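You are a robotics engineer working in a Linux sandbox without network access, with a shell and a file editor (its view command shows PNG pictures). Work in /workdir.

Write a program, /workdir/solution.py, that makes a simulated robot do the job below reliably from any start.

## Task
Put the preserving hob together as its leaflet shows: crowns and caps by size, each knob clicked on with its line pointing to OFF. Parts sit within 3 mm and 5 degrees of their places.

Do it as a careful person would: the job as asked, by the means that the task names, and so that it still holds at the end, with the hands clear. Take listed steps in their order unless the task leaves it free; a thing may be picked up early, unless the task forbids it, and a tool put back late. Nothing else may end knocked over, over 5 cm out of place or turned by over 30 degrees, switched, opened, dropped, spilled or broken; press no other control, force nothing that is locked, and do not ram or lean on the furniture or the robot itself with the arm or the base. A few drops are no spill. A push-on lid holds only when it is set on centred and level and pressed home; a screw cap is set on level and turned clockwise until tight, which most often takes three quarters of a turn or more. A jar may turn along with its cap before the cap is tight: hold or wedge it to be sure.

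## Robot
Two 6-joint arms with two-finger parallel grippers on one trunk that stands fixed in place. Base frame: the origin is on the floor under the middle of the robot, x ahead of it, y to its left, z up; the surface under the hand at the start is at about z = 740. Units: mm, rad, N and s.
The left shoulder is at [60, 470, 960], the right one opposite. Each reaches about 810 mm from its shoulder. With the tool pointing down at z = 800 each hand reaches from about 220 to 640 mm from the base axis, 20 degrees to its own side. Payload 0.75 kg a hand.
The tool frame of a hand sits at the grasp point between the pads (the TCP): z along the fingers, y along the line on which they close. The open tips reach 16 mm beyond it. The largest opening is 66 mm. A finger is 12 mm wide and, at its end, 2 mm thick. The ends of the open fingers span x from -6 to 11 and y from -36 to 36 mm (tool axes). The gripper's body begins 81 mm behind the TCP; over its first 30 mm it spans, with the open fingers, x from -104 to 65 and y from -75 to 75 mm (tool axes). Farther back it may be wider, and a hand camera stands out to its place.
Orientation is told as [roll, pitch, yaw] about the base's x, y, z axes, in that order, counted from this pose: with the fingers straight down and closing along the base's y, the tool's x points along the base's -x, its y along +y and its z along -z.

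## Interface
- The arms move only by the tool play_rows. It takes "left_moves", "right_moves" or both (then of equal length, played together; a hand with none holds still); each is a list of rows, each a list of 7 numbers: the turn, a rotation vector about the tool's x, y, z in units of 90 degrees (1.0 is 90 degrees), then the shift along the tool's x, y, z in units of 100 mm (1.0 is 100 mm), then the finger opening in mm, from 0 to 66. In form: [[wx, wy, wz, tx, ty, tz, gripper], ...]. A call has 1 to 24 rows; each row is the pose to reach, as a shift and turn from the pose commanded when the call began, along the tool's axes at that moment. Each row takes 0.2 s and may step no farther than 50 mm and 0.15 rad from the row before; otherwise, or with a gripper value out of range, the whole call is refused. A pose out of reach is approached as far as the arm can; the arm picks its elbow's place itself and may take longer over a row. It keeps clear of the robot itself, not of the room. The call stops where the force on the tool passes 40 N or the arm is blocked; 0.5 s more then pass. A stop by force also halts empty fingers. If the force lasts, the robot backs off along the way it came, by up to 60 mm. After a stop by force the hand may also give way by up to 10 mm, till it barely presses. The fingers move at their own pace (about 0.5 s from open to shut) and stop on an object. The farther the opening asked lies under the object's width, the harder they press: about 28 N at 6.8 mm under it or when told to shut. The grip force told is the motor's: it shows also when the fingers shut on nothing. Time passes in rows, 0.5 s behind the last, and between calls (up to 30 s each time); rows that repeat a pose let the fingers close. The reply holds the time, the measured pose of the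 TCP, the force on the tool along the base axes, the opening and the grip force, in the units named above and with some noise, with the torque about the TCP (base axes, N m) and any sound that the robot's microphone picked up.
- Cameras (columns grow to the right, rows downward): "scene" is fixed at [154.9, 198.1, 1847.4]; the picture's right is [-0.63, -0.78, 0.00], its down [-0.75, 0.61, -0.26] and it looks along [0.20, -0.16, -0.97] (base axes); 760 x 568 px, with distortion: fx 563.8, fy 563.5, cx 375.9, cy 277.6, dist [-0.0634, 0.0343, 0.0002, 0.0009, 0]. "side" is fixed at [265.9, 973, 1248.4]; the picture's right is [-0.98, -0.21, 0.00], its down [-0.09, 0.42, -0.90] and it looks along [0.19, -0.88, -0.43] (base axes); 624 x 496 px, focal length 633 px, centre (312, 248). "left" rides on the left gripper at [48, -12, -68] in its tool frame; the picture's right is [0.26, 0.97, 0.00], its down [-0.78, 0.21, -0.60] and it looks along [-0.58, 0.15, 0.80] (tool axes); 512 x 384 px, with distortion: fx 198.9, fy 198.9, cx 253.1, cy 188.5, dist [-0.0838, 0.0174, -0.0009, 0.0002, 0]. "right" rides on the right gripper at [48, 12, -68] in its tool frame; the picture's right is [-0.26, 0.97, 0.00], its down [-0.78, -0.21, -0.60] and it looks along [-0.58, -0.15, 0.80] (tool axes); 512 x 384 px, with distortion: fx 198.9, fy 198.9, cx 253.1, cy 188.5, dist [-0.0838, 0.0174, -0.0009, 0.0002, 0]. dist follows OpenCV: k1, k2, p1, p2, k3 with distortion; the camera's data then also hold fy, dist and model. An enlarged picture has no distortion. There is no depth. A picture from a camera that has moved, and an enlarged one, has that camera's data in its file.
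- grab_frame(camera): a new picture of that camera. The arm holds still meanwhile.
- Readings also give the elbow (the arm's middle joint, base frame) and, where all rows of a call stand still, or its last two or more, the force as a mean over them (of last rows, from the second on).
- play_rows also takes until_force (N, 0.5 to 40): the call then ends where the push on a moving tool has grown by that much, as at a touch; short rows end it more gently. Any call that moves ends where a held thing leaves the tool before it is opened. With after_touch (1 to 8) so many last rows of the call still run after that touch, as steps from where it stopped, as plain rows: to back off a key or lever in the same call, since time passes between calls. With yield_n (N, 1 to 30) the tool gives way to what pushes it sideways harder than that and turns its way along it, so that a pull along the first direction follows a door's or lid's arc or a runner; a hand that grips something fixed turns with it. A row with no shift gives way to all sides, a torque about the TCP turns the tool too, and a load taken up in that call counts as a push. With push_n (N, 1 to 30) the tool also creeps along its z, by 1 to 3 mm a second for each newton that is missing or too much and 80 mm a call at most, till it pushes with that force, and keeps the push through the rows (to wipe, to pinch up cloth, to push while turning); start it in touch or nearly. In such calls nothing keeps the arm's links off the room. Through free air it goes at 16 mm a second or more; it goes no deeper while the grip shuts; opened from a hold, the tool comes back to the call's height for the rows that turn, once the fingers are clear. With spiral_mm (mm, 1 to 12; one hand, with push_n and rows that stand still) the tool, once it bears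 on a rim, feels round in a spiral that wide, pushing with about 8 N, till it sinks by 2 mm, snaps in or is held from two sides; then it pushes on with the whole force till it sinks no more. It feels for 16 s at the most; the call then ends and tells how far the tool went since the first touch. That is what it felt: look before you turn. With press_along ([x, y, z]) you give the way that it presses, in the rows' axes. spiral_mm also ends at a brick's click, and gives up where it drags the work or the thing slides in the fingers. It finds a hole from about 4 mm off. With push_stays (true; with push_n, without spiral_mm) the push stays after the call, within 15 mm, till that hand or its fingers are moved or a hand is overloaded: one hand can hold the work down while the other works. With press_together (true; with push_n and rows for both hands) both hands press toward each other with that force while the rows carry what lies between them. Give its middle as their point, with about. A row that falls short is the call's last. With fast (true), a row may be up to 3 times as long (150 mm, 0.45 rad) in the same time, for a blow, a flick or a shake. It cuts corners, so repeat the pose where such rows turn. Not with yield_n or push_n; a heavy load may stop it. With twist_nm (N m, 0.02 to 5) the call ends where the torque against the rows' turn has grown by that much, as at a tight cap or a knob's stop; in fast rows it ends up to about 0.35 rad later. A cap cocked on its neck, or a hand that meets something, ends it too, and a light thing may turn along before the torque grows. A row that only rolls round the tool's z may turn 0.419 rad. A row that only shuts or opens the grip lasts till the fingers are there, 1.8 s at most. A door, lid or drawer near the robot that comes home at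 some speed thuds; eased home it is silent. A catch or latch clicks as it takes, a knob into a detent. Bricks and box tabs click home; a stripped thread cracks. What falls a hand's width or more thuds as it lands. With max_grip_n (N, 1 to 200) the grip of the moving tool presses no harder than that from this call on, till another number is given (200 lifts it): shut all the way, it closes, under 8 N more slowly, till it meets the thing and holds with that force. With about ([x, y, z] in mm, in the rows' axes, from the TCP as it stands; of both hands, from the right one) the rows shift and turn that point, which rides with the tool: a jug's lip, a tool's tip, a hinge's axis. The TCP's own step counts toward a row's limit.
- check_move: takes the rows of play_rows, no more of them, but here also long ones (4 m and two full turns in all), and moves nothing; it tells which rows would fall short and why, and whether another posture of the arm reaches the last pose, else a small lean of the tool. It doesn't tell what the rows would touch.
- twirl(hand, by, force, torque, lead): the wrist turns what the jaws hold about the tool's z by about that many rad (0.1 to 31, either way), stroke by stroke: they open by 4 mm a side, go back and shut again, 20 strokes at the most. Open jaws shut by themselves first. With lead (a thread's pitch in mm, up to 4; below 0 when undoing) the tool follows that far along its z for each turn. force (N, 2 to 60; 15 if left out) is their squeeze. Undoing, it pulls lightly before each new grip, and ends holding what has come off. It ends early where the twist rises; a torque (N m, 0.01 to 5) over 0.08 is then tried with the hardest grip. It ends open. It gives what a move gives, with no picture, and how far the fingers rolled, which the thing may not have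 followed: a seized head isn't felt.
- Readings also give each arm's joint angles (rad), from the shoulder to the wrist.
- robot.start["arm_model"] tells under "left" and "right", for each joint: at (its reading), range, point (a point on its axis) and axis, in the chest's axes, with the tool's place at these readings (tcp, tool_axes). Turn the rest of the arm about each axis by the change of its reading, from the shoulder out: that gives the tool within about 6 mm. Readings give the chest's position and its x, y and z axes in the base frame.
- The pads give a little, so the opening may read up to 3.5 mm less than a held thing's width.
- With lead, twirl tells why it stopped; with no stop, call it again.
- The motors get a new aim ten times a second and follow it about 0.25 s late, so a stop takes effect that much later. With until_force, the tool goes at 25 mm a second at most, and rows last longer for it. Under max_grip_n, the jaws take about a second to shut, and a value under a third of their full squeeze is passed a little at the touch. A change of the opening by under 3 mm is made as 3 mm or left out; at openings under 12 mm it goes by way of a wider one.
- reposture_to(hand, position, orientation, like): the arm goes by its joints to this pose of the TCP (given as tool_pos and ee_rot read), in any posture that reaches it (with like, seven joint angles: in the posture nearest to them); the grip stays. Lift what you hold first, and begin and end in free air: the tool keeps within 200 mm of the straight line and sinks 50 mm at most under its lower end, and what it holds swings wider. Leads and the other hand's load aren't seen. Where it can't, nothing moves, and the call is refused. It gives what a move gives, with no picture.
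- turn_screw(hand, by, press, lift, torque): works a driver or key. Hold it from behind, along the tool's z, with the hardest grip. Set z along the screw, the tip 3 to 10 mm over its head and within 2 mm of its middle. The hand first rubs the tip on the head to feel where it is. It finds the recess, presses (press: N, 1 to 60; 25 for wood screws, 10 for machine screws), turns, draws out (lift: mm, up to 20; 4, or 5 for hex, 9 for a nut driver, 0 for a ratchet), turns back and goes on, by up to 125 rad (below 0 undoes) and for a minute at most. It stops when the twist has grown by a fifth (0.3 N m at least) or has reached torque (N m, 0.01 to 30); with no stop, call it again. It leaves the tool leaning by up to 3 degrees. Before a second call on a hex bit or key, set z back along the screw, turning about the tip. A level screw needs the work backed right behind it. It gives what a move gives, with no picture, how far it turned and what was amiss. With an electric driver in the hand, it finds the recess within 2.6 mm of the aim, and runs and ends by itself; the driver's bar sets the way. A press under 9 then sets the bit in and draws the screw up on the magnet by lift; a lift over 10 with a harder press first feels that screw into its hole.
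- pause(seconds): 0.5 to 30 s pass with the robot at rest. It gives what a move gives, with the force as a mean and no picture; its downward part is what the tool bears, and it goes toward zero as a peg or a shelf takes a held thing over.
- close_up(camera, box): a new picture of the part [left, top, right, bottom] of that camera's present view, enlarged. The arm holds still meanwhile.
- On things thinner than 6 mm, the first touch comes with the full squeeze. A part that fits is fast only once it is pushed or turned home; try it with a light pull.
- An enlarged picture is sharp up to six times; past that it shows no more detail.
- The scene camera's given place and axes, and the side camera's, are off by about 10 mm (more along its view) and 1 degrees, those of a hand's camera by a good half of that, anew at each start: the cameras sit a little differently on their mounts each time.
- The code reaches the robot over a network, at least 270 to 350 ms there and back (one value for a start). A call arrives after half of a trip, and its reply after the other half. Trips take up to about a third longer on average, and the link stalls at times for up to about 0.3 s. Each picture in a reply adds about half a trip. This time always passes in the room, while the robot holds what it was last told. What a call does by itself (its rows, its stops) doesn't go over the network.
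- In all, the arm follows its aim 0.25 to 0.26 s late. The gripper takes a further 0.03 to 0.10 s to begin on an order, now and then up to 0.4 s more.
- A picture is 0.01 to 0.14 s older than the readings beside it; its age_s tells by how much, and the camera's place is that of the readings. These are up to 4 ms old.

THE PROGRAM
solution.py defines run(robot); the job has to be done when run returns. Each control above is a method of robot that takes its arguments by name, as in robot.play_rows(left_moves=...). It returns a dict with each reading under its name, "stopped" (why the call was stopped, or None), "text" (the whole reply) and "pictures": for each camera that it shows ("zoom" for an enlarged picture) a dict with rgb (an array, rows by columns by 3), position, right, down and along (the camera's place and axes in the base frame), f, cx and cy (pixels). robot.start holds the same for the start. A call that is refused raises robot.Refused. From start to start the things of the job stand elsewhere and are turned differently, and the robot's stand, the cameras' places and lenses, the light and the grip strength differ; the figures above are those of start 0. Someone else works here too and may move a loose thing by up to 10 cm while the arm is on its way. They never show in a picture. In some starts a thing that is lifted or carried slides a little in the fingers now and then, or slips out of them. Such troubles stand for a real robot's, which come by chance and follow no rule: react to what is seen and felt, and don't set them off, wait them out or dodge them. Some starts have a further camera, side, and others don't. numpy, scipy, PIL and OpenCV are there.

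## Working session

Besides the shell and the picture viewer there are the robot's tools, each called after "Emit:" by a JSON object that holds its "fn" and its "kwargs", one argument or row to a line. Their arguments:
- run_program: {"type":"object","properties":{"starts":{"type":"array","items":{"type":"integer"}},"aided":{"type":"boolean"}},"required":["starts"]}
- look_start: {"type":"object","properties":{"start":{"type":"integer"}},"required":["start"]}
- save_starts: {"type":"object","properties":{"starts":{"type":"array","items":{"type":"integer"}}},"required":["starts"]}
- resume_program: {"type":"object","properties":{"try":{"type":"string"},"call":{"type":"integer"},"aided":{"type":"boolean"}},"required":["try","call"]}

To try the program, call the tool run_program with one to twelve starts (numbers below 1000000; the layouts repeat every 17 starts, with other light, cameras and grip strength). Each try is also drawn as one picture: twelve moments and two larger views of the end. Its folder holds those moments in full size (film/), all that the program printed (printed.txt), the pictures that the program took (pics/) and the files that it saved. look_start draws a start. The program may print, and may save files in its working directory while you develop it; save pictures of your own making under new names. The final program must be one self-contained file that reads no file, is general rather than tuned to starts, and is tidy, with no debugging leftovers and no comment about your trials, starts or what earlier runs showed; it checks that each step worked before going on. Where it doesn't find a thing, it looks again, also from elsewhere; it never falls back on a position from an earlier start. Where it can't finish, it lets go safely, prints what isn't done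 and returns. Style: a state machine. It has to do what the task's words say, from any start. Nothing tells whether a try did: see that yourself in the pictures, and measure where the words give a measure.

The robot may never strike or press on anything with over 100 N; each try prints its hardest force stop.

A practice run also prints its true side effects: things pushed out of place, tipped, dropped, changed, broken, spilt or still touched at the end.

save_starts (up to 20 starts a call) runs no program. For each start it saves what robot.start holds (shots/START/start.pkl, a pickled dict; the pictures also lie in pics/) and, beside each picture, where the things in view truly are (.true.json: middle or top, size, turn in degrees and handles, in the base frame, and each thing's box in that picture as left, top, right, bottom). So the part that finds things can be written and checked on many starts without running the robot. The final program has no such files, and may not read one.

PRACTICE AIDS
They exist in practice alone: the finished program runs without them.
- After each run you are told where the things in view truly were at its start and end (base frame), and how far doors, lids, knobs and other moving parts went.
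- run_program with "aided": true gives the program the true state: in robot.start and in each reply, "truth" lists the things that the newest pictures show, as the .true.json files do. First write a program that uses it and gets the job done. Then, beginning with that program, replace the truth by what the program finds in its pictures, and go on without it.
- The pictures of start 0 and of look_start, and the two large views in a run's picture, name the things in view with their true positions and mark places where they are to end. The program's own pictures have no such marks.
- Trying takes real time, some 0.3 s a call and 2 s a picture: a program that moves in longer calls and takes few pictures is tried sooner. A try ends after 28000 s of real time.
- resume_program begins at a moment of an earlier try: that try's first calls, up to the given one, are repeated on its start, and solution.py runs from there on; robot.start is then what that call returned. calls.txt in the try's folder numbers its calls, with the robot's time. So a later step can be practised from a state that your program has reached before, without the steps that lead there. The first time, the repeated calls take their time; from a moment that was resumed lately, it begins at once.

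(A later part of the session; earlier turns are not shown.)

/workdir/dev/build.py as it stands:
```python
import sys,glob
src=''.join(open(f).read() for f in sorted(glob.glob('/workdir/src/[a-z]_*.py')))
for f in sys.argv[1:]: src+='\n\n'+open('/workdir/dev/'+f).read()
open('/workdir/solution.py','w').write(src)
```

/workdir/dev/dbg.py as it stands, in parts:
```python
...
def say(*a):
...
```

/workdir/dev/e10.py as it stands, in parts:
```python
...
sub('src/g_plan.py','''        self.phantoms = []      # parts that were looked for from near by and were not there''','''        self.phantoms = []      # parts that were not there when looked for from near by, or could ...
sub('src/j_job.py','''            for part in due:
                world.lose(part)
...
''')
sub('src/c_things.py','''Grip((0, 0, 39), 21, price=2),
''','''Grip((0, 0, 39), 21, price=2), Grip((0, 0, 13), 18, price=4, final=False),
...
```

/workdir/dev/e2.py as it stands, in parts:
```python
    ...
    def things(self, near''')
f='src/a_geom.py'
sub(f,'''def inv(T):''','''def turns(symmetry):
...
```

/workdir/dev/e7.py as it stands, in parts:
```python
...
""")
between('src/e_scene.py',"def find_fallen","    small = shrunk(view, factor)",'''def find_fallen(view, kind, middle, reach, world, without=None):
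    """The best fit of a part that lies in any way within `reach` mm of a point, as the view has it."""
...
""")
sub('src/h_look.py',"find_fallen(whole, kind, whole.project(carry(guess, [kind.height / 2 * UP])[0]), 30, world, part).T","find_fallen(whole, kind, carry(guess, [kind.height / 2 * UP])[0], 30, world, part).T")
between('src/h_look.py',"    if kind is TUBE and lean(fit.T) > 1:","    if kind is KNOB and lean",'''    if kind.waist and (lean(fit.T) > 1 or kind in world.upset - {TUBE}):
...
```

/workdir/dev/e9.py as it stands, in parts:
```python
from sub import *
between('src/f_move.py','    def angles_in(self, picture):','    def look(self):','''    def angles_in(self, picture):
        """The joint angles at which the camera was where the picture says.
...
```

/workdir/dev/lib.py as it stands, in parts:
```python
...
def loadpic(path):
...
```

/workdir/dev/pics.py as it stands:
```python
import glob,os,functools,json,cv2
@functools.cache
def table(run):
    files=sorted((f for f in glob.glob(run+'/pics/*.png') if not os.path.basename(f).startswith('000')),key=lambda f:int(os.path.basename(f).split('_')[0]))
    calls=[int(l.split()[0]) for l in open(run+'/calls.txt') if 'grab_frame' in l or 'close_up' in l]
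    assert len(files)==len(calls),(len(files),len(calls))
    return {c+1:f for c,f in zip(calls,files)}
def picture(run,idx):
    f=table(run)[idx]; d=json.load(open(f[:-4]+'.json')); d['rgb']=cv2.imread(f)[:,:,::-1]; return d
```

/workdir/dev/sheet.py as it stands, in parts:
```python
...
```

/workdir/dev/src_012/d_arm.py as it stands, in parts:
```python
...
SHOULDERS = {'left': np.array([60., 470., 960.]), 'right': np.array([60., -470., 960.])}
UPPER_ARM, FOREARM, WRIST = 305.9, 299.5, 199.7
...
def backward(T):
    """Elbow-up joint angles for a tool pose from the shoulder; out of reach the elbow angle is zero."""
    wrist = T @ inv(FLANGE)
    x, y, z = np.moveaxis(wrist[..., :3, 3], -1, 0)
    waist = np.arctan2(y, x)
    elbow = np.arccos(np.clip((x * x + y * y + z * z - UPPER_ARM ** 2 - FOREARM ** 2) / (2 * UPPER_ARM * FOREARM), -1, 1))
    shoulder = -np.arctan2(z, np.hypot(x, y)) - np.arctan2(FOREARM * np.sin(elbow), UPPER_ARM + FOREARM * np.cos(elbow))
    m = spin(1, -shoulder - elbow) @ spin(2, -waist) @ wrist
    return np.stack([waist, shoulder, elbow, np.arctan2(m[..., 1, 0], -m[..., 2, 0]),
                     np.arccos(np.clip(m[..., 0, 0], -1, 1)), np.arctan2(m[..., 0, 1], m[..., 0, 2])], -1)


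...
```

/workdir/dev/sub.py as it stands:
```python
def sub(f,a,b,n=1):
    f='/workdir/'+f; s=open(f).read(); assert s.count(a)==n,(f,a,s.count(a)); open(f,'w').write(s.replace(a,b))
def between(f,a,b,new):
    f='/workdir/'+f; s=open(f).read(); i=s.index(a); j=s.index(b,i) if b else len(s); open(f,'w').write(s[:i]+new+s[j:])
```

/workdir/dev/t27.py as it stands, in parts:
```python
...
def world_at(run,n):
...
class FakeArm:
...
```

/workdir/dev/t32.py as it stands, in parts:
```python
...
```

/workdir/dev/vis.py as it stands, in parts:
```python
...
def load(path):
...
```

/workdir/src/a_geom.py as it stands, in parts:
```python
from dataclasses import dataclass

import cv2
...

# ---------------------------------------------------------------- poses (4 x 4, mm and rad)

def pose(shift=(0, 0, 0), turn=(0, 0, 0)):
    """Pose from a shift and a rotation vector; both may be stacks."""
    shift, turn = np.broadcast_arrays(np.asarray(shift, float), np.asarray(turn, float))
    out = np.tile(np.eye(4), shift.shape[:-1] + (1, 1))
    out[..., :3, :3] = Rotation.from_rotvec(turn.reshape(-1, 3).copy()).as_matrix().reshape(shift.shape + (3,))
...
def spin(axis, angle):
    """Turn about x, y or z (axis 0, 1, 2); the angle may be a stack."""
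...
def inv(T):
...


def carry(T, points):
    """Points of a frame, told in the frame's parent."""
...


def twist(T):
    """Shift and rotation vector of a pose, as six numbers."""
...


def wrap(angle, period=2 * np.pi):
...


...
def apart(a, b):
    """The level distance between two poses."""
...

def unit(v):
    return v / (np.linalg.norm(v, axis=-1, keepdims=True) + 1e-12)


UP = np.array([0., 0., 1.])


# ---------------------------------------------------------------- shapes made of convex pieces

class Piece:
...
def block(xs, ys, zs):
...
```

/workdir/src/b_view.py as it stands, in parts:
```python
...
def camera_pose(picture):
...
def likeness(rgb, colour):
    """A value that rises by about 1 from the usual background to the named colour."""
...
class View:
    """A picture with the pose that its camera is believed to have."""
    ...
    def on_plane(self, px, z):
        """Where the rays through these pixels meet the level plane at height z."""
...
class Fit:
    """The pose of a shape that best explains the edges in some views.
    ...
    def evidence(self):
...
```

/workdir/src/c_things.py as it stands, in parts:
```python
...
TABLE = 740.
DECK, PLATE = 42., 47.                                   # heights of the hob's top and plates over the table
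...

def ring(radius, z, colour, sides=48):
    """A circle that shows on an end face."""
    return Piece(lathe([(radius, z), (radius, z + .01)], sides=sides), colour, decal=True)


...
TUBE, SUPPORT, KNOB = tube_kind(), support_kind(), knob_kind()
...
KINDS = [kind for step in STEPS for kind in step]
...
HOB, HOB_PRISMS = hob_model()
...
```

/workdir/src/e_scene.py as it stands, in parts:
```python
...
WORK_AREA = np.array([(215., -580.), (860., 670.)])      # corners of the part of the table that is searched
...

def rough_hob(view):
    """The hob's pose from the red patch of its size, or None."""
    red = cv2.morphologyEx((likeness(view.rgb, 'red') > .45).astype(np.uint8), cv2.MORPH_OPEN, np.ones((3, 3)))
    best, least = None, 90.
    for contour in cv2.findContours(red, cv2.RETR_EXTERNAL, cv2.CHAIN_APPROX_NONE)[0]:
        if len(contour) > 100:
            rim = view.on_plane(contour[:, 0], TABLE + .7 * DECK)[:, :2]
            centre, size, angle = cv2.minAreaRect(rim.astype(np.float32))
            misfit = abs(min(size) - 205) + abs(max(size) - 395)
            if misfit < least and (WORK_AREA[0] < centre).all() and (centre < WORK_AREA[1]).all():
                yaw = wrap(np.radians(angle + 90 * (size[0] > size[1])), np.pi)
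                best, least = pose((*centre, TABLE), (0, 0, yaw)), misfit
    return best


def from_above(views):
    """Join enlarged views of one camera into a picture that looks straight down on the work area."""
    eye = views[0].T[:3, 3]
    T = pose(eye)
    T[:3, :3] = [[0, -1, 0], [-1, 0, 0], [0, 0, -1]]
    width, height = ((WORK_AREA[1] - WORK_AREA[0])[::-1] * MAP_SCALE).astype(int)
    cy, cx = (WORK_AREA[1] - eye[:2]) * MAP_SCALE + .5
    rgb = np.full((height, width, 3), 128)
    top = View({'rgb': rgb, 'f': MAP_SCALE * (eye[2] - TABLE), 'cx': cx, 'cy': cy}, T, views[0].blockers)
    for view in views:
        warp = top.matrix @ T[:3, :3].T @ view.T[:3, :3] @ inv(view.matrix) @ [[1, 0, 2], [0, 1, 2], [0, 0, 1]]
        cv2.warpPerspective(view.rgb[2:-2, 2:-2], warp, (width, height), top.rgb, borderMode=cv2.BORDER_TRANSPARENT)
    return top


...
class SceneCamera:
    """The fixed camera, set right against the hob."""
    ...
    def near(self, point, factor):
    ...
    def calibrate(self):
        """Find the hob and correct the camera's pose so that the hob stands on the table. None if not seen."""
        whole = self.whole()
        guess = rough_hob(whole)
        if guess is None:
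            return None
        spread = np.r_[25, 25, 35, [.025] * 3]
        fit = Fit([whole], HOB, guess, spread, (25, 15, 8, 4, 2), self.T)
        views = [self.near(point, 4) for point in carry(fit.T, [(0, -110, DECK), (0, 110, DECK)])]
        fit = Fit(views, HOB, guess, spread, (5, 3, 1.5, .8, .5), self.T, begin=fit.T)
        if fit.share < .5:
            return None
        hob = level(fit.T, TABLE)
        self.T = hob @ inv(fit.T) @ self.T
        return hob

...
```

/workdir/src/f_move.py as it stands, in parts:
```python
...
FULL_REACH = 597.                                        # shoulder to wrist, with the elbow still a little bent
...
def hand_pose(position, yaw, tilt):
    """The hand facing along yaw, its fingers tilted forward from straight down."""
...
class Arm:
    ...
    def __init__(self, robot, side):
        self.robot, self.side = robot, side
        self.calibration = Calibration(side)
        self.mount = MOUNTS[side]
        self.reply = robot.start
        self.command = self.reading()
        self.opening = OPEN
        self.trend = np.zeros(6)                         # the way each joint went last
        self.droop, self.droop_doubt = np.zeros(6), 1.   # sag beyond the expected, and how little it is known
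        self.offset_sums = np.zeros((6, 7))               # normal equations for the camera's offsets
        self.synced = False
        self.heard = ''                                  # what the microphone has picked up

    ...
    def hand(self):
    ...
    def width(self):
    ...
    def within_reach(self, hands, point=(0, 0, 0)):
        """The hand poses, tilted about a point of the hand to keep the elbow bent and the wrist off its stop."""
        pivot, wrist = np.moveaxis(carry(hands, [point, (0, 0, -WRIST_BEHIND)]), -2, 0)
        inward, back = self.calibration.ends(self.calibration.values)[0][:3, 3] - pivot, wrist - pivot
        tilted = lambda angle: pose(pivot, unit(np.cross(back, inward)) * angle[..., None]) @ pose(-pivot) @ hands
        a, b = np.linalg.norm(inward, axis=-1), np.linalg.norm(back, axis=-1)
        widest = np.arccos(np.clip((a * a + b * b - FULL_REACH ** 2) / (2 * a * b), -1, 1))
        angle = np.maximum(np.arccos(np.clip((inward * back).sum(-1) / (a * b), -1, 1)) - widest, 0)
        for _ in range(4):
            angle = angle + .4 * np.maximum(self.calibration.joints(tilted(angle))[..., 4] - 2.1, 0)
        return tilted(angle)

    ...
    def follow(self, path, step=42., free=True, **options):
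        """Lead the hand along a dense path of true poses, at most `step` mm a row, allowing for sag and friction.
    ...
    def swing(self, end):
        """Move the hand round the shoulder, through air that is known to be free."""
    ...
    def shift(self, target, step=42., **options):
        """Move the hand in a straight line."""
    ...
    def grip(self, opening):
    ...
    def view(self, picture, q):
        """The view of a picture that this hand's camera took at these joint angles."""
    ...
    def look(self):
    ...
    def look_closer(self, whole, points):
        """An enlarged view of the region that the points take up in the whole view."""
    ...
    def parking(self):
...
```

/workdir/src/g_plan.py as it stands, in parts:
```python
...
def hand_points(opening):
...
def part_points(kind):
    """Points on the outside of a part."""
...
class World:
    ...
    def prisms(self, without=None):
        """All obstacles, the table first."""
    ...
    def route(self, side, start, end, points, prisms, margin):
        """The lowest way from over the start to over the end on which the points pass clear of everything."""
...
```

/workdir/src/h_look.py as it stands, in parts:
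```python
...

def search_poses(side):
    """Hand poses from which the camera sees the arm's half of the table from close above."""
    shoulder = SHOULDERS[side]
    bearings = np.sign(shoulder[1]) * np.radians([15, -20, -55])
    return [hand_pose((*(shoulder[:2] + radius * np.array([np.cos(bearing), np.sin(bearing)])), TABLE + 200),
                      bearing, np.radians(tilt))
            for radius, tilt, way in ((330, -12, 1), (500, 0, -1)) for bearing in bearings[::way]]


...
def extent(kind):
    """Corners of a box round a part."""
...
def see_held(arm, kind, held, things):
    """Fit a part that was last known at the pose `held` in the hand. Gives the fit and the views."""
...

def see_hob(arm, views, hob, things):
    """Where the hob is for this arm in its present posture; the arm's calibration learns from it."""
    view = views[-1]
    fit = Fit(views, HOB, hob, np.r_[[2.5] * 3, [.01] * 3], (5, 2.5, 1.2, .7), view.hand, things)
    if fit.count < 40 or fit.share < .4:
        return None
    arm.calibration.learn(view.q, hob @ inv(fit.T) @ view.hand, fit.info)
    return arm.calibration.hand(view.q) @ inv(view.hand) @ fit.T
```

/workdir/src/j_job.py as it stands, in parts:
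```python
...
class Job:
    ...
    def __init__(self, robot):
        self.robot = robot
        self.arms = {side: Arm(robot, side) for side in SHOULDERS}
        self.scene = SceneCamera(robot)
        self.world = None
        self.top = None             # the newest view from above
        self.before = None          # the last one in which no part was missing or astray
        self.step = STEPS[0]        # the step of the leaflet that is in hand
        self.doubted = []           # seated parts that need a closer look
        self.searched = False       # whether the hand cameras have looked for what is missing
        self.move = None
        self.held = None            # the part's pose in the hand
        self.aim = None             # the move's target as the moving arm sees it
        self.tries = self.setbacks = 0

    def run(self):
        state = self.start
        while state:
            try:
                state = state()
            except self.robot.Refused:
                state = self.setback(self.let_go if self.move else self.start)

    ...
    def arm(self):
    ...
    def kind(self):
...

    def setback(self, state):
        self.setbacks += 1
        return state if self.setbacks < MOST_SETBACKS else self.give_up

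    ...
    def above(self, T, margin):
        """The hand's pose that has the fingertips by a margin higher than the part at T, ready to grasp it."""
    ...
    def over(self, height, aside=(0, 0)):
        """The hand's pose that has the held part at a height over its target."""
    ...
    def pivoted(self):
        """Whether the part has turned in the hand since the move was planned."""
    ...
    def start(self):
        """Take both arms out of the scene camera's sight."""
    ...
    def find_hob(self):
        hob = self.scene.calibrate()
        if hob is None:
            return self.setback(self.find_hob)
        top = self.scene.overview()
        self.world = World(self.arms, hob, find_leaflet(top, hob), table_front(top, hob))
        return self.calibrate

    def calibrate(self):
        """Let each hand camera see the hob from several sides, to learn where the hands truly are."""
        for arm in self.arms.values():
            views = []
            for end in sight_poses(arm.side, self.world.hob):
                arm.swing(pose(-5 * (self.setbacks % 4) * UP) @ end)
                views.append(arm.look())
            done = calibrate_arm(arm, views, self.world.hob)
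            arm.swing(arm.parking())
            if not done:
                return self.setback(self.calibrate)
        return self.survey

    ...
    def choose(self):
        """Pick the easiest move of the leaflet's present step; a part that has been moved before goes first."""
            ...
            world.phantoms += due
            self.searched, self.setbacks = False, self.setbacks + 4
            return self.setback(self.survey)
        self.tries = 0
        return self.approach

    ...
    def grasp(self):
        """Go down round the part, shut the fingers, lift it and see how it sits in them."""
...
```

```bash
cd /workdir/dev; sed -i 's/x \\\[(\.\*)\\\]/x \\[([^]]*)\\]/' t32.py; python3 t32.py | cut -c1-200
```

```text
013_start15 grasp 148 knob 0.48 43 [ 0.1  0.  -0.7  0.4  0.2  0.7] 
013_start5/ align 92 small cap 1.00 44 [ 0.9 -0.   4.   0.1  0.8  0.2]  OFF [ 0.4 0.8 19.1 0.4 0.9 -0.3] TRUTH off [ 1. -0. 17.] tilt 2 yaw -79.0
014_start0/ grasp 15 mixer tube 0.49 38 [ 0.  -0.2 -0.7  0.2  0.4  0.2] 
014_start0/ align 94 medium cap 0.78 60 [-2.3 -0.9 -0.3  0.3  7.3 -0.2]  OFF [ 1.4 0.3 23. -0.6 7.1 0.4] TRUTH off [-1. 1. 21.] tilt 1 yaw 46.0
014_start0/ align 96 medium cap 0.83 67 [ 2.6  0.9  0.2 -0.4 -6.9  0.1]  OFF [-2. 0.2 21.8 0.4 -7.1 0.1] TRUTH off [-2. -1. 17.] tilt 7 yaw 31.0
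014_start0/ grasp 120 small cap 0.51 19 [ 0.7  0.5 -1.5  0.1 -2.7 -0. ] 
014_start0/ grasp 123 small cap 0.51 19 [ 0.8  0.5 -0.3 -0.  -1.2  0.1] 
014_start0/ align 180 knob 0.86 76 [-0.   0.   5.  -0.7 -2.  -0.1]  OFF [ 1.4 1.1 22.4 0.6 -2. 0.5] TRUTH off [ 1. 1. 22.7] tilt 2 yaw -89.0
014_start2/ grasp 87 small cap 0.54 20 [ 0.7  0.5 -0.5 -0.2 -1.1  0.3] 
014_start2/ align 169 knob 0.78 29 [  1.1  -0.2  -1.8  -1.5 -12.6   0.6]  OFF [ 0.1 3.4 26.6 2.1 -11.5 -0.5] TRUTH off [-2. 2. 25.7] tilt 2 yaw -90.0
014_start4/ grasp 103 mixer tube 0.90 74 [ 4.5  0.8 -2.2  0.5  4.1 -0.7] 
014_start7/ align 108 small cap 0.85 44 [ 1.9  0.6 -3.1 -0.1  1.5  0.2]  OFF [-2.8 -0.1 25.4 -0.5 1.4 -0.2] TRUTH off [ 2. 2. 22.] tilt 2 yaw -105.0
014_start7/ align 121 small cap 0.78 40 [ 1.8  0.4 -3.1  0.4  1.6 -0.3]  OFF [-3.3 -0.5 23.1 -0.8 1.7 -0.1] TRUTH off [ 2. 1. 20.] tilt 2 yaw -131.0
014_start7/ grasp 133 small cap 0.52 27 [ 0.6  0.3 -0.9  0.1  2.2 -0. ] 
014_start7/ grasp 146 small cap 0.54 28 [ 0.6  0.4 -1.4  0.   2.4  0.1] 
014_start7/ grasp 160 small cap 0.77 40 [ 1.7  0.4 -3.   0.2  3.2 -0.1] 
014_start7/ grasp 173 small cap 0.53 29 [ 1.   0.4 -1.5 -0.1  3.1  0.2] 
014_start7/ align 174 small cap 0.91 50 [ 1.7  0.3 -2.9  0.1  1.4  0.1]  OFF [-3.4 -1. 26.1 0.1 1.3 -0.3] TRUTH off [ 3. 0. 23.] tilt 2 yaw -177.0
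014_start7/ align 178 small cap 0.76 47 [ 3.2 -0.1  2.6  0.2  3.2 -0.4]  OFF [-0. 1.1 15.3 -0.6 3.3 0.3] TRUTH off [ 3. 5. 11.] tilt 3 yaw -176.0
014_start7/ align 241 pan support 0.76 173 [ 0.6 -0.1 -1.2 -0.7  6.2 -0.1]  OFF [-8.5 -0. 17.5 0.6 6.4 0.4] TRUTH off [-4. 0. 10.] tilt 6 yaw 90.0
015_start22 align 156 knob 0.83 55 [-0.1 -0.1  5.   0.5 -0.3  0. ]  OFF [ 0.9 0.5 24. -0.3 -0.7 -0.1] TRUTH off [ 1. 1. 23.7] tilt 1 yaw -90.0
015_start24 align 12 mixer tube 0.53 51 [ 0.1  0.  -0.1  0.   0.   0. ]  OFF [-0.5 0.8 42.4 -0.2 0.2 -0.1] TRUTH off [-0. 1. 42.] tilt 0 yaw -126.0
015_start24 align 140 knob 0.88 76 [ 0.2  0.   3.1  0.5  0.2 -0.2]  OFF [-0.9 0.5 24.4 0.9 0. 0.4] TRUTH off [-0. 1. 23.] tilt 2 yaw -150.0
015_start24 grasp 144 knob 0.91 78 [-3.3 -0.  -2.6 -0.  -0.7  0.1] 
015_start29 align 81 small cap 1.00 45 [-1.5  0.   3.3 -0.1 -2.5 -0.3]  OFF [ 0.7 -0. 17.2 0.4 -2.8 0.1] TRUTH off [-0. 0. 16.] tilt 1 yaw 110.0
015_start31 grasp 29 medium crown 0.95 163 [-2.6  0.3 -3.7 -0.4 -0.4 -0.2] 
015_start31 grasp 42 medium crown 0.96 169 [ 3.5  0.2  0.  -0.   0.1  0.1] 
015_start31 grasp 104 medium cap 0.65 55 [ 5.2  0.3 -0.   0.6 -2.9 -0.2] 
015_start31 grasp 125 medium cap 1.00 85 [ 6.6  0.3 -0.  -0.3  0.4  0.2] 
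015_start31 grasp 138 medium cap 1.00 85 [ 6.3  0.3 -1.1 -0.2  0.3 -0.1] 
015_start31 grasp 155 small cap 0.19 12 [-0.8  0.  -0.6 -0.2  0.9  0.1] 
015_start31 align 156 small cap 0.23 11 [-1.1  0.1 -0.7  0.1 -3.2 -0.1]  OFF [ 4.3 1.8 29.2 0.1 -3.6 -0.1] TRUTH off [-6. -4. 24.] tilt 0 yaw 56.0
015_start31 align 158 small cap 0.24 9 [-0.8  0.1 -1.  -0.2 -3.2  0.2]  OFF [ 8.6 -0.3 31.7 0.2 -4.4 -0.2] TRUTH off [-2. -2. 26.] tilt 1 yaw 55.0
015_start31 align 160 small cap 0.19 8 [-1.   0.1 -0.8 -0.1 -2.6  0.1]  OFF [ 5.7 1.4 27.4 0.1 -3. -0.3] TRUTH off [-5. -3. 23.] tilt 0 yaw 55.0
015_start31 align 162 small cap 0.24 12 [-1.1 -0.  -1.   0.1 -3.2 -0.1]  OFF [ 4.5 1.5 27.5 0.2 -2.9 -0.4] TRUTH off [-6. -4. 22.] tilt 1 yaw 55.0
015_start31 align 164 small cap 0.19 8 [  3.3   0.2   1.1   0.1 -13.5  -0. ]  OFF [ 2.5 -0.9 21.4 0.3 -13. -0.3] TRUTH off [-9. -4. 19.] tilt 1 yaw 26.0
015_start31 grasp 205 pan support 0.96 280 [ 6.2  0.3 -1.8  0.6  0.1  0.7] 
015_start31 grasp 241 knob 0.90 74 [-2.6 -0.1 -3.9 -0.1  2.7  1. ] 
016_start34 grasp 103 small cap 0.45 18 [-0.2  0.1  0.2 -0.2  0.5  0.2] 
016_start35 align 29 mixer tube 0.70 64 [ 0.2 -0.1  1.6 -0.4  6.4 -0.2]  OFF [-6.9 0.9 40.4 0.3 6.5 -0.4] TRUTH off [ 3. -3. 38.] tilt 5 yaw -6.0
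016_start35 align 94 large cap 0.97 84 [ 1.3  0.   4.7 -0.3  0.9 -0.2]  OFF [ 0.9 1.2 19.7 0.1 1. 0.6] TRUTH off [ 0. 1. 18.] tilt 1 yaw -109.0
016_start37 align 168 knob 0.58 52 [  0.9   0.5  -1.2   0.7 -11.4  -0.7]  OFF [-2.8 -0.4 30.8 0.8 11.6 0.8] TRUTH off [ 0. 1. 21.] tilt 2 yaw -149.0
016_start39 grasp 49 small crown 0.48 75 [ 0.2 -0.  -0.1 -0.   0.7 -0.6] 
016_start39 align 50 small crown 0.46 72 [ 0.1 -0.  -0.1  0.   0.3 -0.7]  OFF [-33.1 1. -0.3 -0.9 0.3 0. ] TRUTH off [-6.3 9.8 8. ] tilt 94 yaw 30.0
```

```bash
cd /workdir/dev; nproc; cat > t33.py <<'EOF'
import os; os.environ['OMP_NUM_THREADS']='1'; os.environ['OPENBLAS_NUM_THREADS']='1'
from t27 import *
import multiprocessing as mp
cv2.setNumThreads(1)
if len(sys.argv)>1: exec(open(sys.argv[1]).read())
NAME={k.name:k for k in KINDS}
def cases(run):
    D=pickle.load(open('/workdir/runs/'+run+'/dbg.pkl','rb')); out=[]
    for i,r in enumerate(D['fits']):
        if r['tag']!='held' or r['good'].mean()<.7: continue
        m=[m for m in D['moves'] if m['n']<=r['n']][-1]
        if m['state'][0]=='transport': out.append((run,i))
    return out
def one(c):
    run,i=c; D=pickle.load(open('/workdir/runs/'+run+'/dbg.pkl','rb')); r=D['fits'][i]; w,_=world_at(run,r['n'])
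    m=[m for m in D['moves'] if m['n']<=r['n']][-1]; kind=NAME[r['shape']]
    a=FakeArm(run,r,m['w']); hand=r['views'][-1][2]; true=inv(hand)@r['T']
    things=[(p.kind.shape,p.T) for p in w.parts if (p.kind is not kind or p.seat is not None) and apart(p.T,hand)<260]+[(HOB,w.hob)]
    res=[]
    for d in (pose(),pose((0,0,-3)),pose((0,0,-5)),pose((0,0,-8)),spin(1,.12),spin(1,-.12),pose((3,0,0)),pose((-3,0,0))):
        f,_=see_held(a,kind,d@true,things); e=twist(inv(r['T'])@f.T); res.append((np.linalg.norm(e[:3]),np.degrees(np.linalg.norm(e[3:5])),f.share))
    return kind.name.split()[-1],c,np.array(res)
if __name__=='__main__':
    runs=[r for r in sorted(os.listdir('/workdir/runs')) if r[:3] in('015','016') and r!='015_start31']
    C=[c for r in runs for c in cases(r)]; C=C[::3]
    with mp.Pool(8) as P: R=P.map(one,C)
    for k in sorted({r[0] for r in R}):
        A=np.array([r[2] for r in R if r[0]==k]); print(k,len(A),'bad',((A[...,0]>2)|(A[...,1]>4)).sum(0),'median',np.median(A[...,0],0).round(1))
    run='016_start37'; D=pickle.load(open('/workdir/runs/'+run+'/dbg.pkl','rb')); p=D['fits'][167]; r=D['fits'][168]; held=inv(p['views'][-1][2])@p['T']
    f,v=see_held(FakeArm(run,r,10.9),KNOB,held,[]); print(f.share,f.x,f.T[2,3]-740)
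EOF
time python3 t33.py
```

```text
2
cap 34 bad [0 0 0 9 0 0 0 0] median [0.  0.  0.1 0.1 0.  0.  0.  0. ]
crown 33 bad [ 0  0  8 27  0  0  0  0] median [0. 0. 0. 5. 0. 0. 0. 0.]
knob 25 bad [ 0  0  7 25  0  2  0  0] median [0.  0.1 0.4 5.9 0.  0.  0.1 0.1]
support 26 bad [0 0 0 0 0 0 0 0] median [0.  0.5 0.4 0.4 0.  0.1 0.  0. ]
tube 27 bad [0 0 2 4 0 0 0 0] median [0.1 0.4 0.8 1.1 0.1 0.7 0.5 0.1]
0.5842696629213483 [ 0.88  0.47 -1.19  0.01 -0.2  -0.01] 30.719058999725007
real	1m25.811s
user	2m46.179s
sys	0m1.607s
```

```bash
cd /workdir/dev; cat > v1.py <<'EOF'
def see_held(arm, kind, held, things):
    def best(view, begins, spans):
        return max((Fit([view], kind.shape, view.hand @ held, np.r_[3, 1, 6, .04, .2, .04], spans, view.hand, things,
                        view.hand @ begin) for begin in begins), key=Fit.evidence)

    whole = arm.look()
    slid = [pose(z * UP) @ held for z in (0, 4, 8)]
    rough = best(whole, [*slid, *spin(1, [.15, -.15]) @ held], (6, 4, 2, 1))
    if rough.share < .6:
        rough = max(rough, best(whole, spin(1, [.35, -.35, .6, -.6, .9, -.9]) @ held, (6, 4, 2, 1)), key=Fit.merit)
    close = arm.look_closer(whole, carry(rough.T, extent(kind)))
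    moved = best(close, [inv(whole.hand) @ rough.T, *slid], (2, 1, .6))
    still = best(close, [held], (1.3, .8, .6))
    return moved if moved.evidence() > 1.15 * still.evidence() + 3 else still, [whole, close]
EOF
time python3 t33.py v1.py
```

```text
cap 34 bad [0 0 0 0 0 0 0 0] median [0. 0. 0. 0. 0. 0. 0. 0.]
crown 33 bad [0 0 0 0 0 0 1 0] median [0. 0. 0. 0. 0. 0. 0. 0.]
knob 25 bad [0 0 0 2 0 1 1 0] median [0.  0.1 0.1 0.1 0.  0.  0.1 0.1]
support 26 bad [0 0 0 0 0 0 0 0] median [0.  0.4 0.1 0.1 0.1 0.2 0.  0. ]
tube 27 bad [0 0 0 0 1 0 1 0] median [0.1 0.2 0.4 0.6 0.1 0.7 0.5 0.1]
0.8936170212765957 [ 0.17  0.05  7.02  0.01  0.   -0.01] 21.951118795357388
real	1m58.524s
user	3m51.092s
sys	0m1.480s
```

```bash
cd /workdir/dev; sed 's/\*slid\], (2, 1, .6))/*slid], (3, 1.5, 1, .6))/' v1.py > v2.py; time python3 t33.py v2.py
```

```text
cap 34 bad [0 0 0 0 0 0 0 0] median [0. 0. 0. 0. 0. 0. 0. 0.]
crown 33 bad [0 0 0 0 0 0 1 0] median [0. 0. 0. 0. 0. 0. 0. 0.]
knob 25 bad [0 0 0 2 0 1 1 0] median [0.  0.1 0.1 0.1 0.  0.  0.1 0.1]
support 26 bad [0 0 0 0 0 0 0 0] median [0.  0.4 0.3 0.  0.  0.2 0.  0. ]
tube 27 bad [0 1 0 1 0 0 1 0] median [0.1 0.2 0.5 0.6 0.1 0.7 0.6 0.1]
0.8936170212765957 [ 0.17  0.05  7.02  0.01  0.   -0.01] 21.952688685559792
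real	2m5.570s
user	4m4.939s
sys	0m1.551s
```

```bash
cd /workdir/dev; for f in ../runs/015_*/log.txt ../runs/016_*/log.txt; do awk -v f=$(basename $(dirname $f)) '/HARNESS/{h=1} /^\[/{if($0~/approach/){h=0;ap=$5" "$6}; if($0!~/mishap|let_go|survey/) st=$1" "$4} /SETBACK.*mishap/{if(!h) print f,ap,"after",st}' $f; done; grep -h "SOUND" ../runs/01[56]*/log.txt | sed 's/SOUND [0-9]*//' | sort | uniq -c
```

```text
015_start21 large cap after [453 grasp
015_start22 mixer tube after [174 transport
015_start22 large crown after [414 grasp
015_start29 small crown after [245 grasp
015_start29 small cap after [439 transport
015_start29 large cap after [538 transport
016_start36 mixer tube after [185 transport
     69      ['heard: snap']
```

```bash
cd /workdir/dev; python3 - <<'EOF'
from sub import *
new=open('v2.py').read()
new=new.replace('''things):
    def best''','''things):
    """Fit a part that may have slid or pivoted from the pose `held` in the hand. Gives the fit and the views."""
    def best''',1)
between('src/h_look.py','def see_held(','def see_hob(',new+'\n\n')
EOF
awk 'length>120{print FILENAME": "FNR": "length}' ../src/*.py; python3 -m pyflakes --version; python3 -m pycodestyle --version
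cat > t34.py <<'EOF'
from lib import *
for s in range(17):
    S=pickle.load(open(f'/workdir/shots/{s}/start.pkl','rb')); out=[]
    for c in ('scene','left','right','side'):
        if c in S['pictures']:
            p=S['pictures'][c]; T=rough_hob(View(p,camera_pose(p))); out.append((c,None if T is None else T[:2,3].round()))
    print(s,S['left_tool_pos'],out)
EOF
python3 t34.py
```

```text
../src/d_arm.py: 23: 122
0 [395.9, 131.4, 966.3] [('scene', None), ('left', array([515.,  79.])), ('right', array([478.,  36.])), ('side', None)]
1 [393.7, 137.9, 966.3] [('scene', array([505., -11.])), ('left', array([520., -11.])), ('right', array([495.,   8.])), ('side', None)]
2 [332.4, 120.5, 992.6] [('scene', array([560.,  11.])), ('left', None), ('right', array([545.,  -2.])), ('side', array([545.,  18.]))]
3 [391.4, 256.5, 1037.7] [('scene', array([534.,  55.])), ('left', array([584.,  53.])), ('right', None), ('side', None)]
4 [329.1, 129.9, 1036.5] [('scene', array([496.,  16.])), ('left', array([510.,  35.])), ('right', array([485.,   5.])), ('side', array([510.,  30.]))]
5 [346.7, 235.0, 1088.5] [('scene', array([505.,  67.])), ('left', array([496.,  23.])), ('right', None), ('side', None)]
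6 [348.5, 53.9, 965.7] [('scene', array([508., -52.])), ('left', array([512., -29.])), ('right', array([480., -61.])), ('side', None)]
7 [333.4, 117.2, 1001.8] [('scene', array([551.,  32.])), ('left', None), ('right', None), ('side', None)]
8 [340.6, 242.8, 1091.7] [('scene', array([492., 115.])), ('left', array([501., 104.])), ('right', array([512., 108.])), ('side', array([505., 128.]))]
9 [365.0, 202.8, 1021.7] [('scene', array([507.,  24.])), ('left', array([505.,   5.])), ('right', array([529.,  -8.])), ('side', None)]
10 [362.4, 208.8, 1049.0] [('scene', None), ('left', array([551., 145.])), ('right', None), ('side', None)]
11 [403.0, 254.1, 1032.9] [('scene', array([546., 138.])), ('left', array([554., 117.])), ('right', None), ('side', array([547.,  79.]))]
12 [324.2, 141.8, 989.3] [('scene', array([547.,  18.])), ('left', None), ('right', None), ('side', array([548.,  12.]))]
13 [358.9, 213.3, 1031.2] [('scene', array([504.,  75.])), ('left', array([510.,  38.])), ('right', array([483.,  46.])), ('side', array([512.,  40.]))]
14 [401.0, 113.3, 966.4] [('scene', array([564.,  -1.])), ('left', array([551.,  20.])), ('right', array([554.,  10.])), ('side', array([561.,  31.]))]
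15 [271.9, 99.7, 1069.7] [('scene', array([549.,   7.])), ('left', array([537.,  27.])), ('right', None), ('side', array([551.,  11.]))]
16 [283.7, 54.4, 1048.0] [('scene', None), ('left', array([518., -62.])), ('right', array([497., -37.])), ('side', None)]
python3.13: No module named pyflakes
python3.13: No module named pycodestyle
```

```bash
cd /workdir/dev; cat > e11.py <<'EOF'
from sub import *
sub('src/a_geom.py','''from dataclasses import dataclass
''','''"""Put the preserving hob together: mixer tubes, crowns, caps, pan supports and knobs, in the leaflet's order.

Everything is found by fitting the edges of simple models to the pictures. The scene camera gives the
hob and the loose parts; the hand cameras calibrate the arms against the hob and measure each part
before it is gripped, while it is held and after it is let go. A part that one hand cannot bring to its
seat in one go is set down on the table and gripped anew. The state machine is the class Job, at the end.
"""

from dataclasses import dataclass
''')
sub('src/a_geom.py','''

UP = np.array([0., 0., 1.])

''','''
''')
sub('src/a_geom.py','''(4 x 4, mm and rad)

def pose''','''(4 x 4, mm and rad)

UP = np.array([0., 0., 1.])


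def pose''')
sub('src/d_arm.py','''    elbow = np.arccos(np.clip((x * x + y * y + z * z - UPPER_ARM ** 2 - FOREARM ** 2) / (2 * UPPER_ARM * FOREARM), -1, 1))
''','''    elbow = np.pi - corner(UPPER_ARM, FOREARM, np.sqrt(x * x + y * y + z * z))
''')
sub('src/a_geom.py','''def unit(v):''','''def corner(a, b, c):
    """The angle between the sides a and b of a triangle."""
    return np.arccos(np.clip((a * a + b * b - c * c) / (2 * a * b), -1, 1))


def unit(v):''')
sub('src/f_move.py','''        widest = np.arccos(np.clip((a * a + b * b - FULL_REACH ** 2) / (2 * a * b), -1, 1))
        angle = np.maximum(np.arccos(np.clip((inward * back).sum(-1) / (a * b), -1, 1)) - widest, 0)
''','''        angle = np.maximum(corner(a, b, np.linalg.norm(inward - back, axis=-1)) - corner(a, b, FULL_REACH), 0)
''')
sub('src/f_move.py',"np.zeros((6, 7))               # normal","np.zeros((6, 7))              # normal")
# name clashes
sub('src/c_things.py','def ring(radius','def end_mark(radius')
s=open('/workdir/src/c_things.py').read().replace(' ring(',' end_mark(');open('/workdir/src/c_things.py','w').write(s)
# the hob, looked for from elsewhere
between('src/e_scene.py','    def calibrate(self):','        views = [self.near(','''    def calibrate(self, hints):
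        """Find the hob, by its colour or near a hint, and correct the camera's pose by it. None if it is not seen."""
        whole, spread = self.whole(), np.r_[25, 25, 35, [.025] * 3]
        guesses = rough_hob(whole) + [T for hint in hints for T in pose(block(*[(-30, 0, 30)] * 2, (0,))) @ hint]
        if not guesses:
            return None
        fit, guess = max(((Fit([whole], HOB, T, spread, (25, 15, 8, 4, 2), self.T), T) for T in guesses),
                         key=lambda entry: entry[0].count)
''')
between('src/e_scene.py','def rough_hob(view):','def from_above(','''def rough_hob(view):
    """The poses of red patches of the hob's size."""
    red = cv2.morphologyEx((likeness(view.rgb, 'red') > .45).astype(np.uint8), cv2.MORPH_OPEN, np.ones((3, 3)))
    found = []
    for contour in cv2.findContours(red, cv2.RETR_EXTERNAL, cv2.CHAIN_APPROX_NONE)[0]:
        if len(contour) > 100:
            rim = view.on_plane(contour[:, 0], TABLE + .7 * DECK)[:, :2]
            centre, size, angle = cv2.minAreaRect(rim.astype(np.float32))
            misfit = abs(min(size) - 205) + abs(max(size) - 395)
            if misfit < 90 and (WORK_AREA[0] < centre).all() and (centre < WORK_AREA[1]).all():
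                found.append(pose((*centre, TABLE), wrap(np.radians(angle + 90 * (size[0] > size[1])), np.pi) * UP))
    return found


''')
sub('src/h_look.py','''def search_poses(side):''','''def lookout_poses(side):
    """Hand poses from which the camera sees most of the table from high above."""
    s = np.sign(SHOULDERS[side][1])
    return [hand_pose((340, s * y, TABLE + 280), 0, 0) for y in (260, 150, 40)]


def search_poses(side):''')
sub('src/j_job.py','''        hob = self.scene.calibrate()
        if hob is None:
            return self.setback(self.find_hob)
''','''        """Find the hob, the leaflet and the table's edge with the scene camera."""
        hob = self.scene.calibrate(self.hints)
        if hob is None:
            return self.setback(self.seek_hob, 10)
''')
sub('src/j_job.py','''    def calibrate(self):''','''    def seek_hob(self):
        """Look for the hob from elsewhere, with the hand cameras."""
        self.hints = []
        for arm in self.arms.values():
            for end in lookout_poses(arm.side):
                arm.swing(end)
                self.hints += rough_hob(arm.look())
            arm.swing(arm.parking())
        return self.start

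    def calibrate(self):''')
sub('src/j_job.py','''        self.world = None
''','''        self.hints = []             # where the hand cameras have seen something like the hob
        self.world = None
''')
sub('src/j_job.py','''    def setback(self, state):
        self.setbacks += 1
''','''    def setback(self, state, weight=1):
        self.setbacks += weight
''')
sub('src/j_job.py','''            self.searched, self.setbacks = False, self.setbacks + 4
            return self.setback(self.survey)
''','''            self.searched = False
            return self.setback(self.survey, 5)
''')
sub('src/j_job.py','''            except self.robot.Refused:
                state =''','''            except (self.robot.Refused, ValueError):      # a refused call, or a fit without a solution
                state =''')
sub('src/j_job.py','''        except self.robot.Refused:
            print(''','''        except (self.robot.Refused, ValueError):
            print(''')
EOF
python3 e11.py; awk 'length>120{print FILENAME": "FNR": "length}' ../src/*.py; grep -n "end_mark\|ring(" ../src/*.py; sed -n '/def calibrate(self, hints/,/def overview/p' ../src/e_scene.py
cat > t35.py <<'EOF'
from lib import *
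from pics import picture,table
class R:
    def __init__(s,run):
        s.run=run; s.start={'pictures':{'scene':loadpic(glob.glob(run+'/pics/000_scene.png')[0][:-4])}}; s.it=iter(sorted(table(run)))
    def grab_frame(s,camera): return {'pictures':{'scene':picture(s.run,next(s.it))}}
    def close_up(s,camera,box): return {'pictures':{'zoom':picture(s.run,next(s.it))}}
real=rough_hob
for run in sorted(glob.glob('/workdir/runs/016_*'))[:6]:
    rough_hob=real; a=SceneCamera(R(run)).calibrate([])
    hints=[T for c in('left','right') for p in [loadpic(run+'/pics/000_'+c)] for T in real(View(p,camera_pose(p)))]
    rough_hob=lambda v:[]; b=SceneCamera(R(run)).calibrate(hints)
    print(run[-7:],a[:2,3],len(hints),None if b is None else b[:2,3])
EOF
python3 t35.py
```

```text
../src/c_things.py:47:def end_mark(radius, z, colour, sides=48):
../src/c_things.py:55:             end_mark(5.25, 43, 'black', 24)]
../src/c_things.py:67:             end_mark(12.5, 25, 'grey'), end_mark(12.5, -.01, 'grey'), end_mark(r - 6.5, -.01, 'grey')]
../src/c_things.py:77:             end_mark(9.5, -.01, 'grey')]
../src/e_scene.py:121:    def ring(radius, z):
../src/e_scene.py:125:        return np.median(ring(radius, z).max(1))
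../src/e_scene.py:128:        return np.median(likeness(ring(radius, z), 'brass'))
../src/e_scene.py:130:    around = np.percentile(ring(kind.radius + 14, 9).max(1), 70)
    def calibrate(self, hints):
        """Find the hob, by its colour or near a hint, and correct the camera's pose by it. None if it is not seen."""
        whole, spread = self.whole(), np.r_[25, 25, 35, [.025] * 3]
        guesses = rough_hob(whole) + [T for hint in hints for T in pose(block(*[(-30, 0, 30)] * 2, (0,))) @ hint]
        if not guesses:
            return None
        fit, guess = max(((Fit([whole], HOB, T, spread, (25, 15, 8, 4, 2), self.T), T) for T in guesses),
                         key=lambda entry: entry[0].count)
        views = [self.near(point, 4) for point in carry(fit.T, [(0, -110, DECK), (0, 110, DECK)])]
        fit = Fit(views, HOB, guess, spread, (5, 3, 1.5, .8, .5), self.T, begin=fit.T)
        if fit.share < .5:
            return None
        hob = level(fit.T, TABLE)
        self.T = hob @ inv(fit.T) @ self.T
        return hob

    def overview(self):
start31 [543.58   8.81] 2 [543.57   8.8 ]
start32 [550.64  10.19] 0 [550.64  10.19]
start33 [497.83  -7.33] 2 [497.79  -7.3 ]
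start34 [518.87  56.01] 2 [518.89  56.02]
start35 [516.68  14.36] 2 [516.74  14.37]
start36 [541.52  10.19] 1 [541.51  10.18]
```

```bash
cd /workdir/dev; sed -i 's/^from lib import \*/from lib import *\nimport lib/; s/rough_hob=real;/lib.rough_hob=real;/; s/    rough_hob=lambda/    lib.rough_hob=lambda/; s/\[:6\]//' t35.py; python3 t35.py
cat > carry.py <<'EOF'
CAP=2800
_rng=np.random.default_rng(int(_tm.time()*1000)%100000)
_dropped={}
_rough=rough_hob
_blind=_rng.random()<.3
def rough_hob(view): return [] if _blind and view.size[0]>700 else _rough(view)
def HOOK(job,name,state):
    if name=='grasp' and state==job.transport and not job.pivoted():
        k=job.kind.name.split()[-1]
        if not _dropped.get(k) and _rng.random()<.3:
            _dropped[k]=1
            arm=job.arm; job.aim=job.move.target; f=_rng.uniform(.15,1)
            points=np.vstack([hand_points(arm.width()),carry(job.held,part_points(job.kind))])
            path=job.world.route(arm.side,arm.hand(),job.over(job.kind.depth+16),points,job.world.prisms(job.move.part),16)
            arm.shift(path[0],32); arm.follow(path[:int(f*70)],32)
            say('    HARNESS drop',k,round(f,2),(arm.hand()@job.held)[:3,3])
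            arm.grip(min(66,job.move.grasp.grip.width+12)); arm.shift(pose(25*UP)@arm.hand()); arm.grip(0)
            return job.mishap
    if name=='check' and state==job.press and not _dropped.get('a'):
        _dropped['a']=1; say('    HARNESS no press'); return job.tug
    if name=='press' and not _dropped.get('b') and _rng.random()<.6:
        _dropped['b']=1; say('    HARNESS deaf'); return job.tug
    return state
EOF
python3 build.py dbg.py carry.py
```

```text
start31 [543.58   8.81] 2 [543.57   8.8 ]
start32 [550.64  10.19] 0 None
start33 [497.83  -7.33] 2 [497.79  -7.3 ]
start34 [518.87  56.01] 2 [518.89  56.02]
start35 [516.68  14.36] 2 [516.74  14.37]
start36 [541.52  10.19] 1 [541.51  10.18]
start37 [558.13  41.29] 1 [558.15  41.31]
start38 [519.99  -5.92] 2 [519.97  -5.96]
start39 [501.94  35.64] 2 [501.96  35.65]
start40 [506.14 -47.1 ] 2 [506.2  -47.09]
start41 [544.85   1.99] 1 [544.86   2.01]
start42 [501.18 114.54] 1 [501.2  114.48]
```

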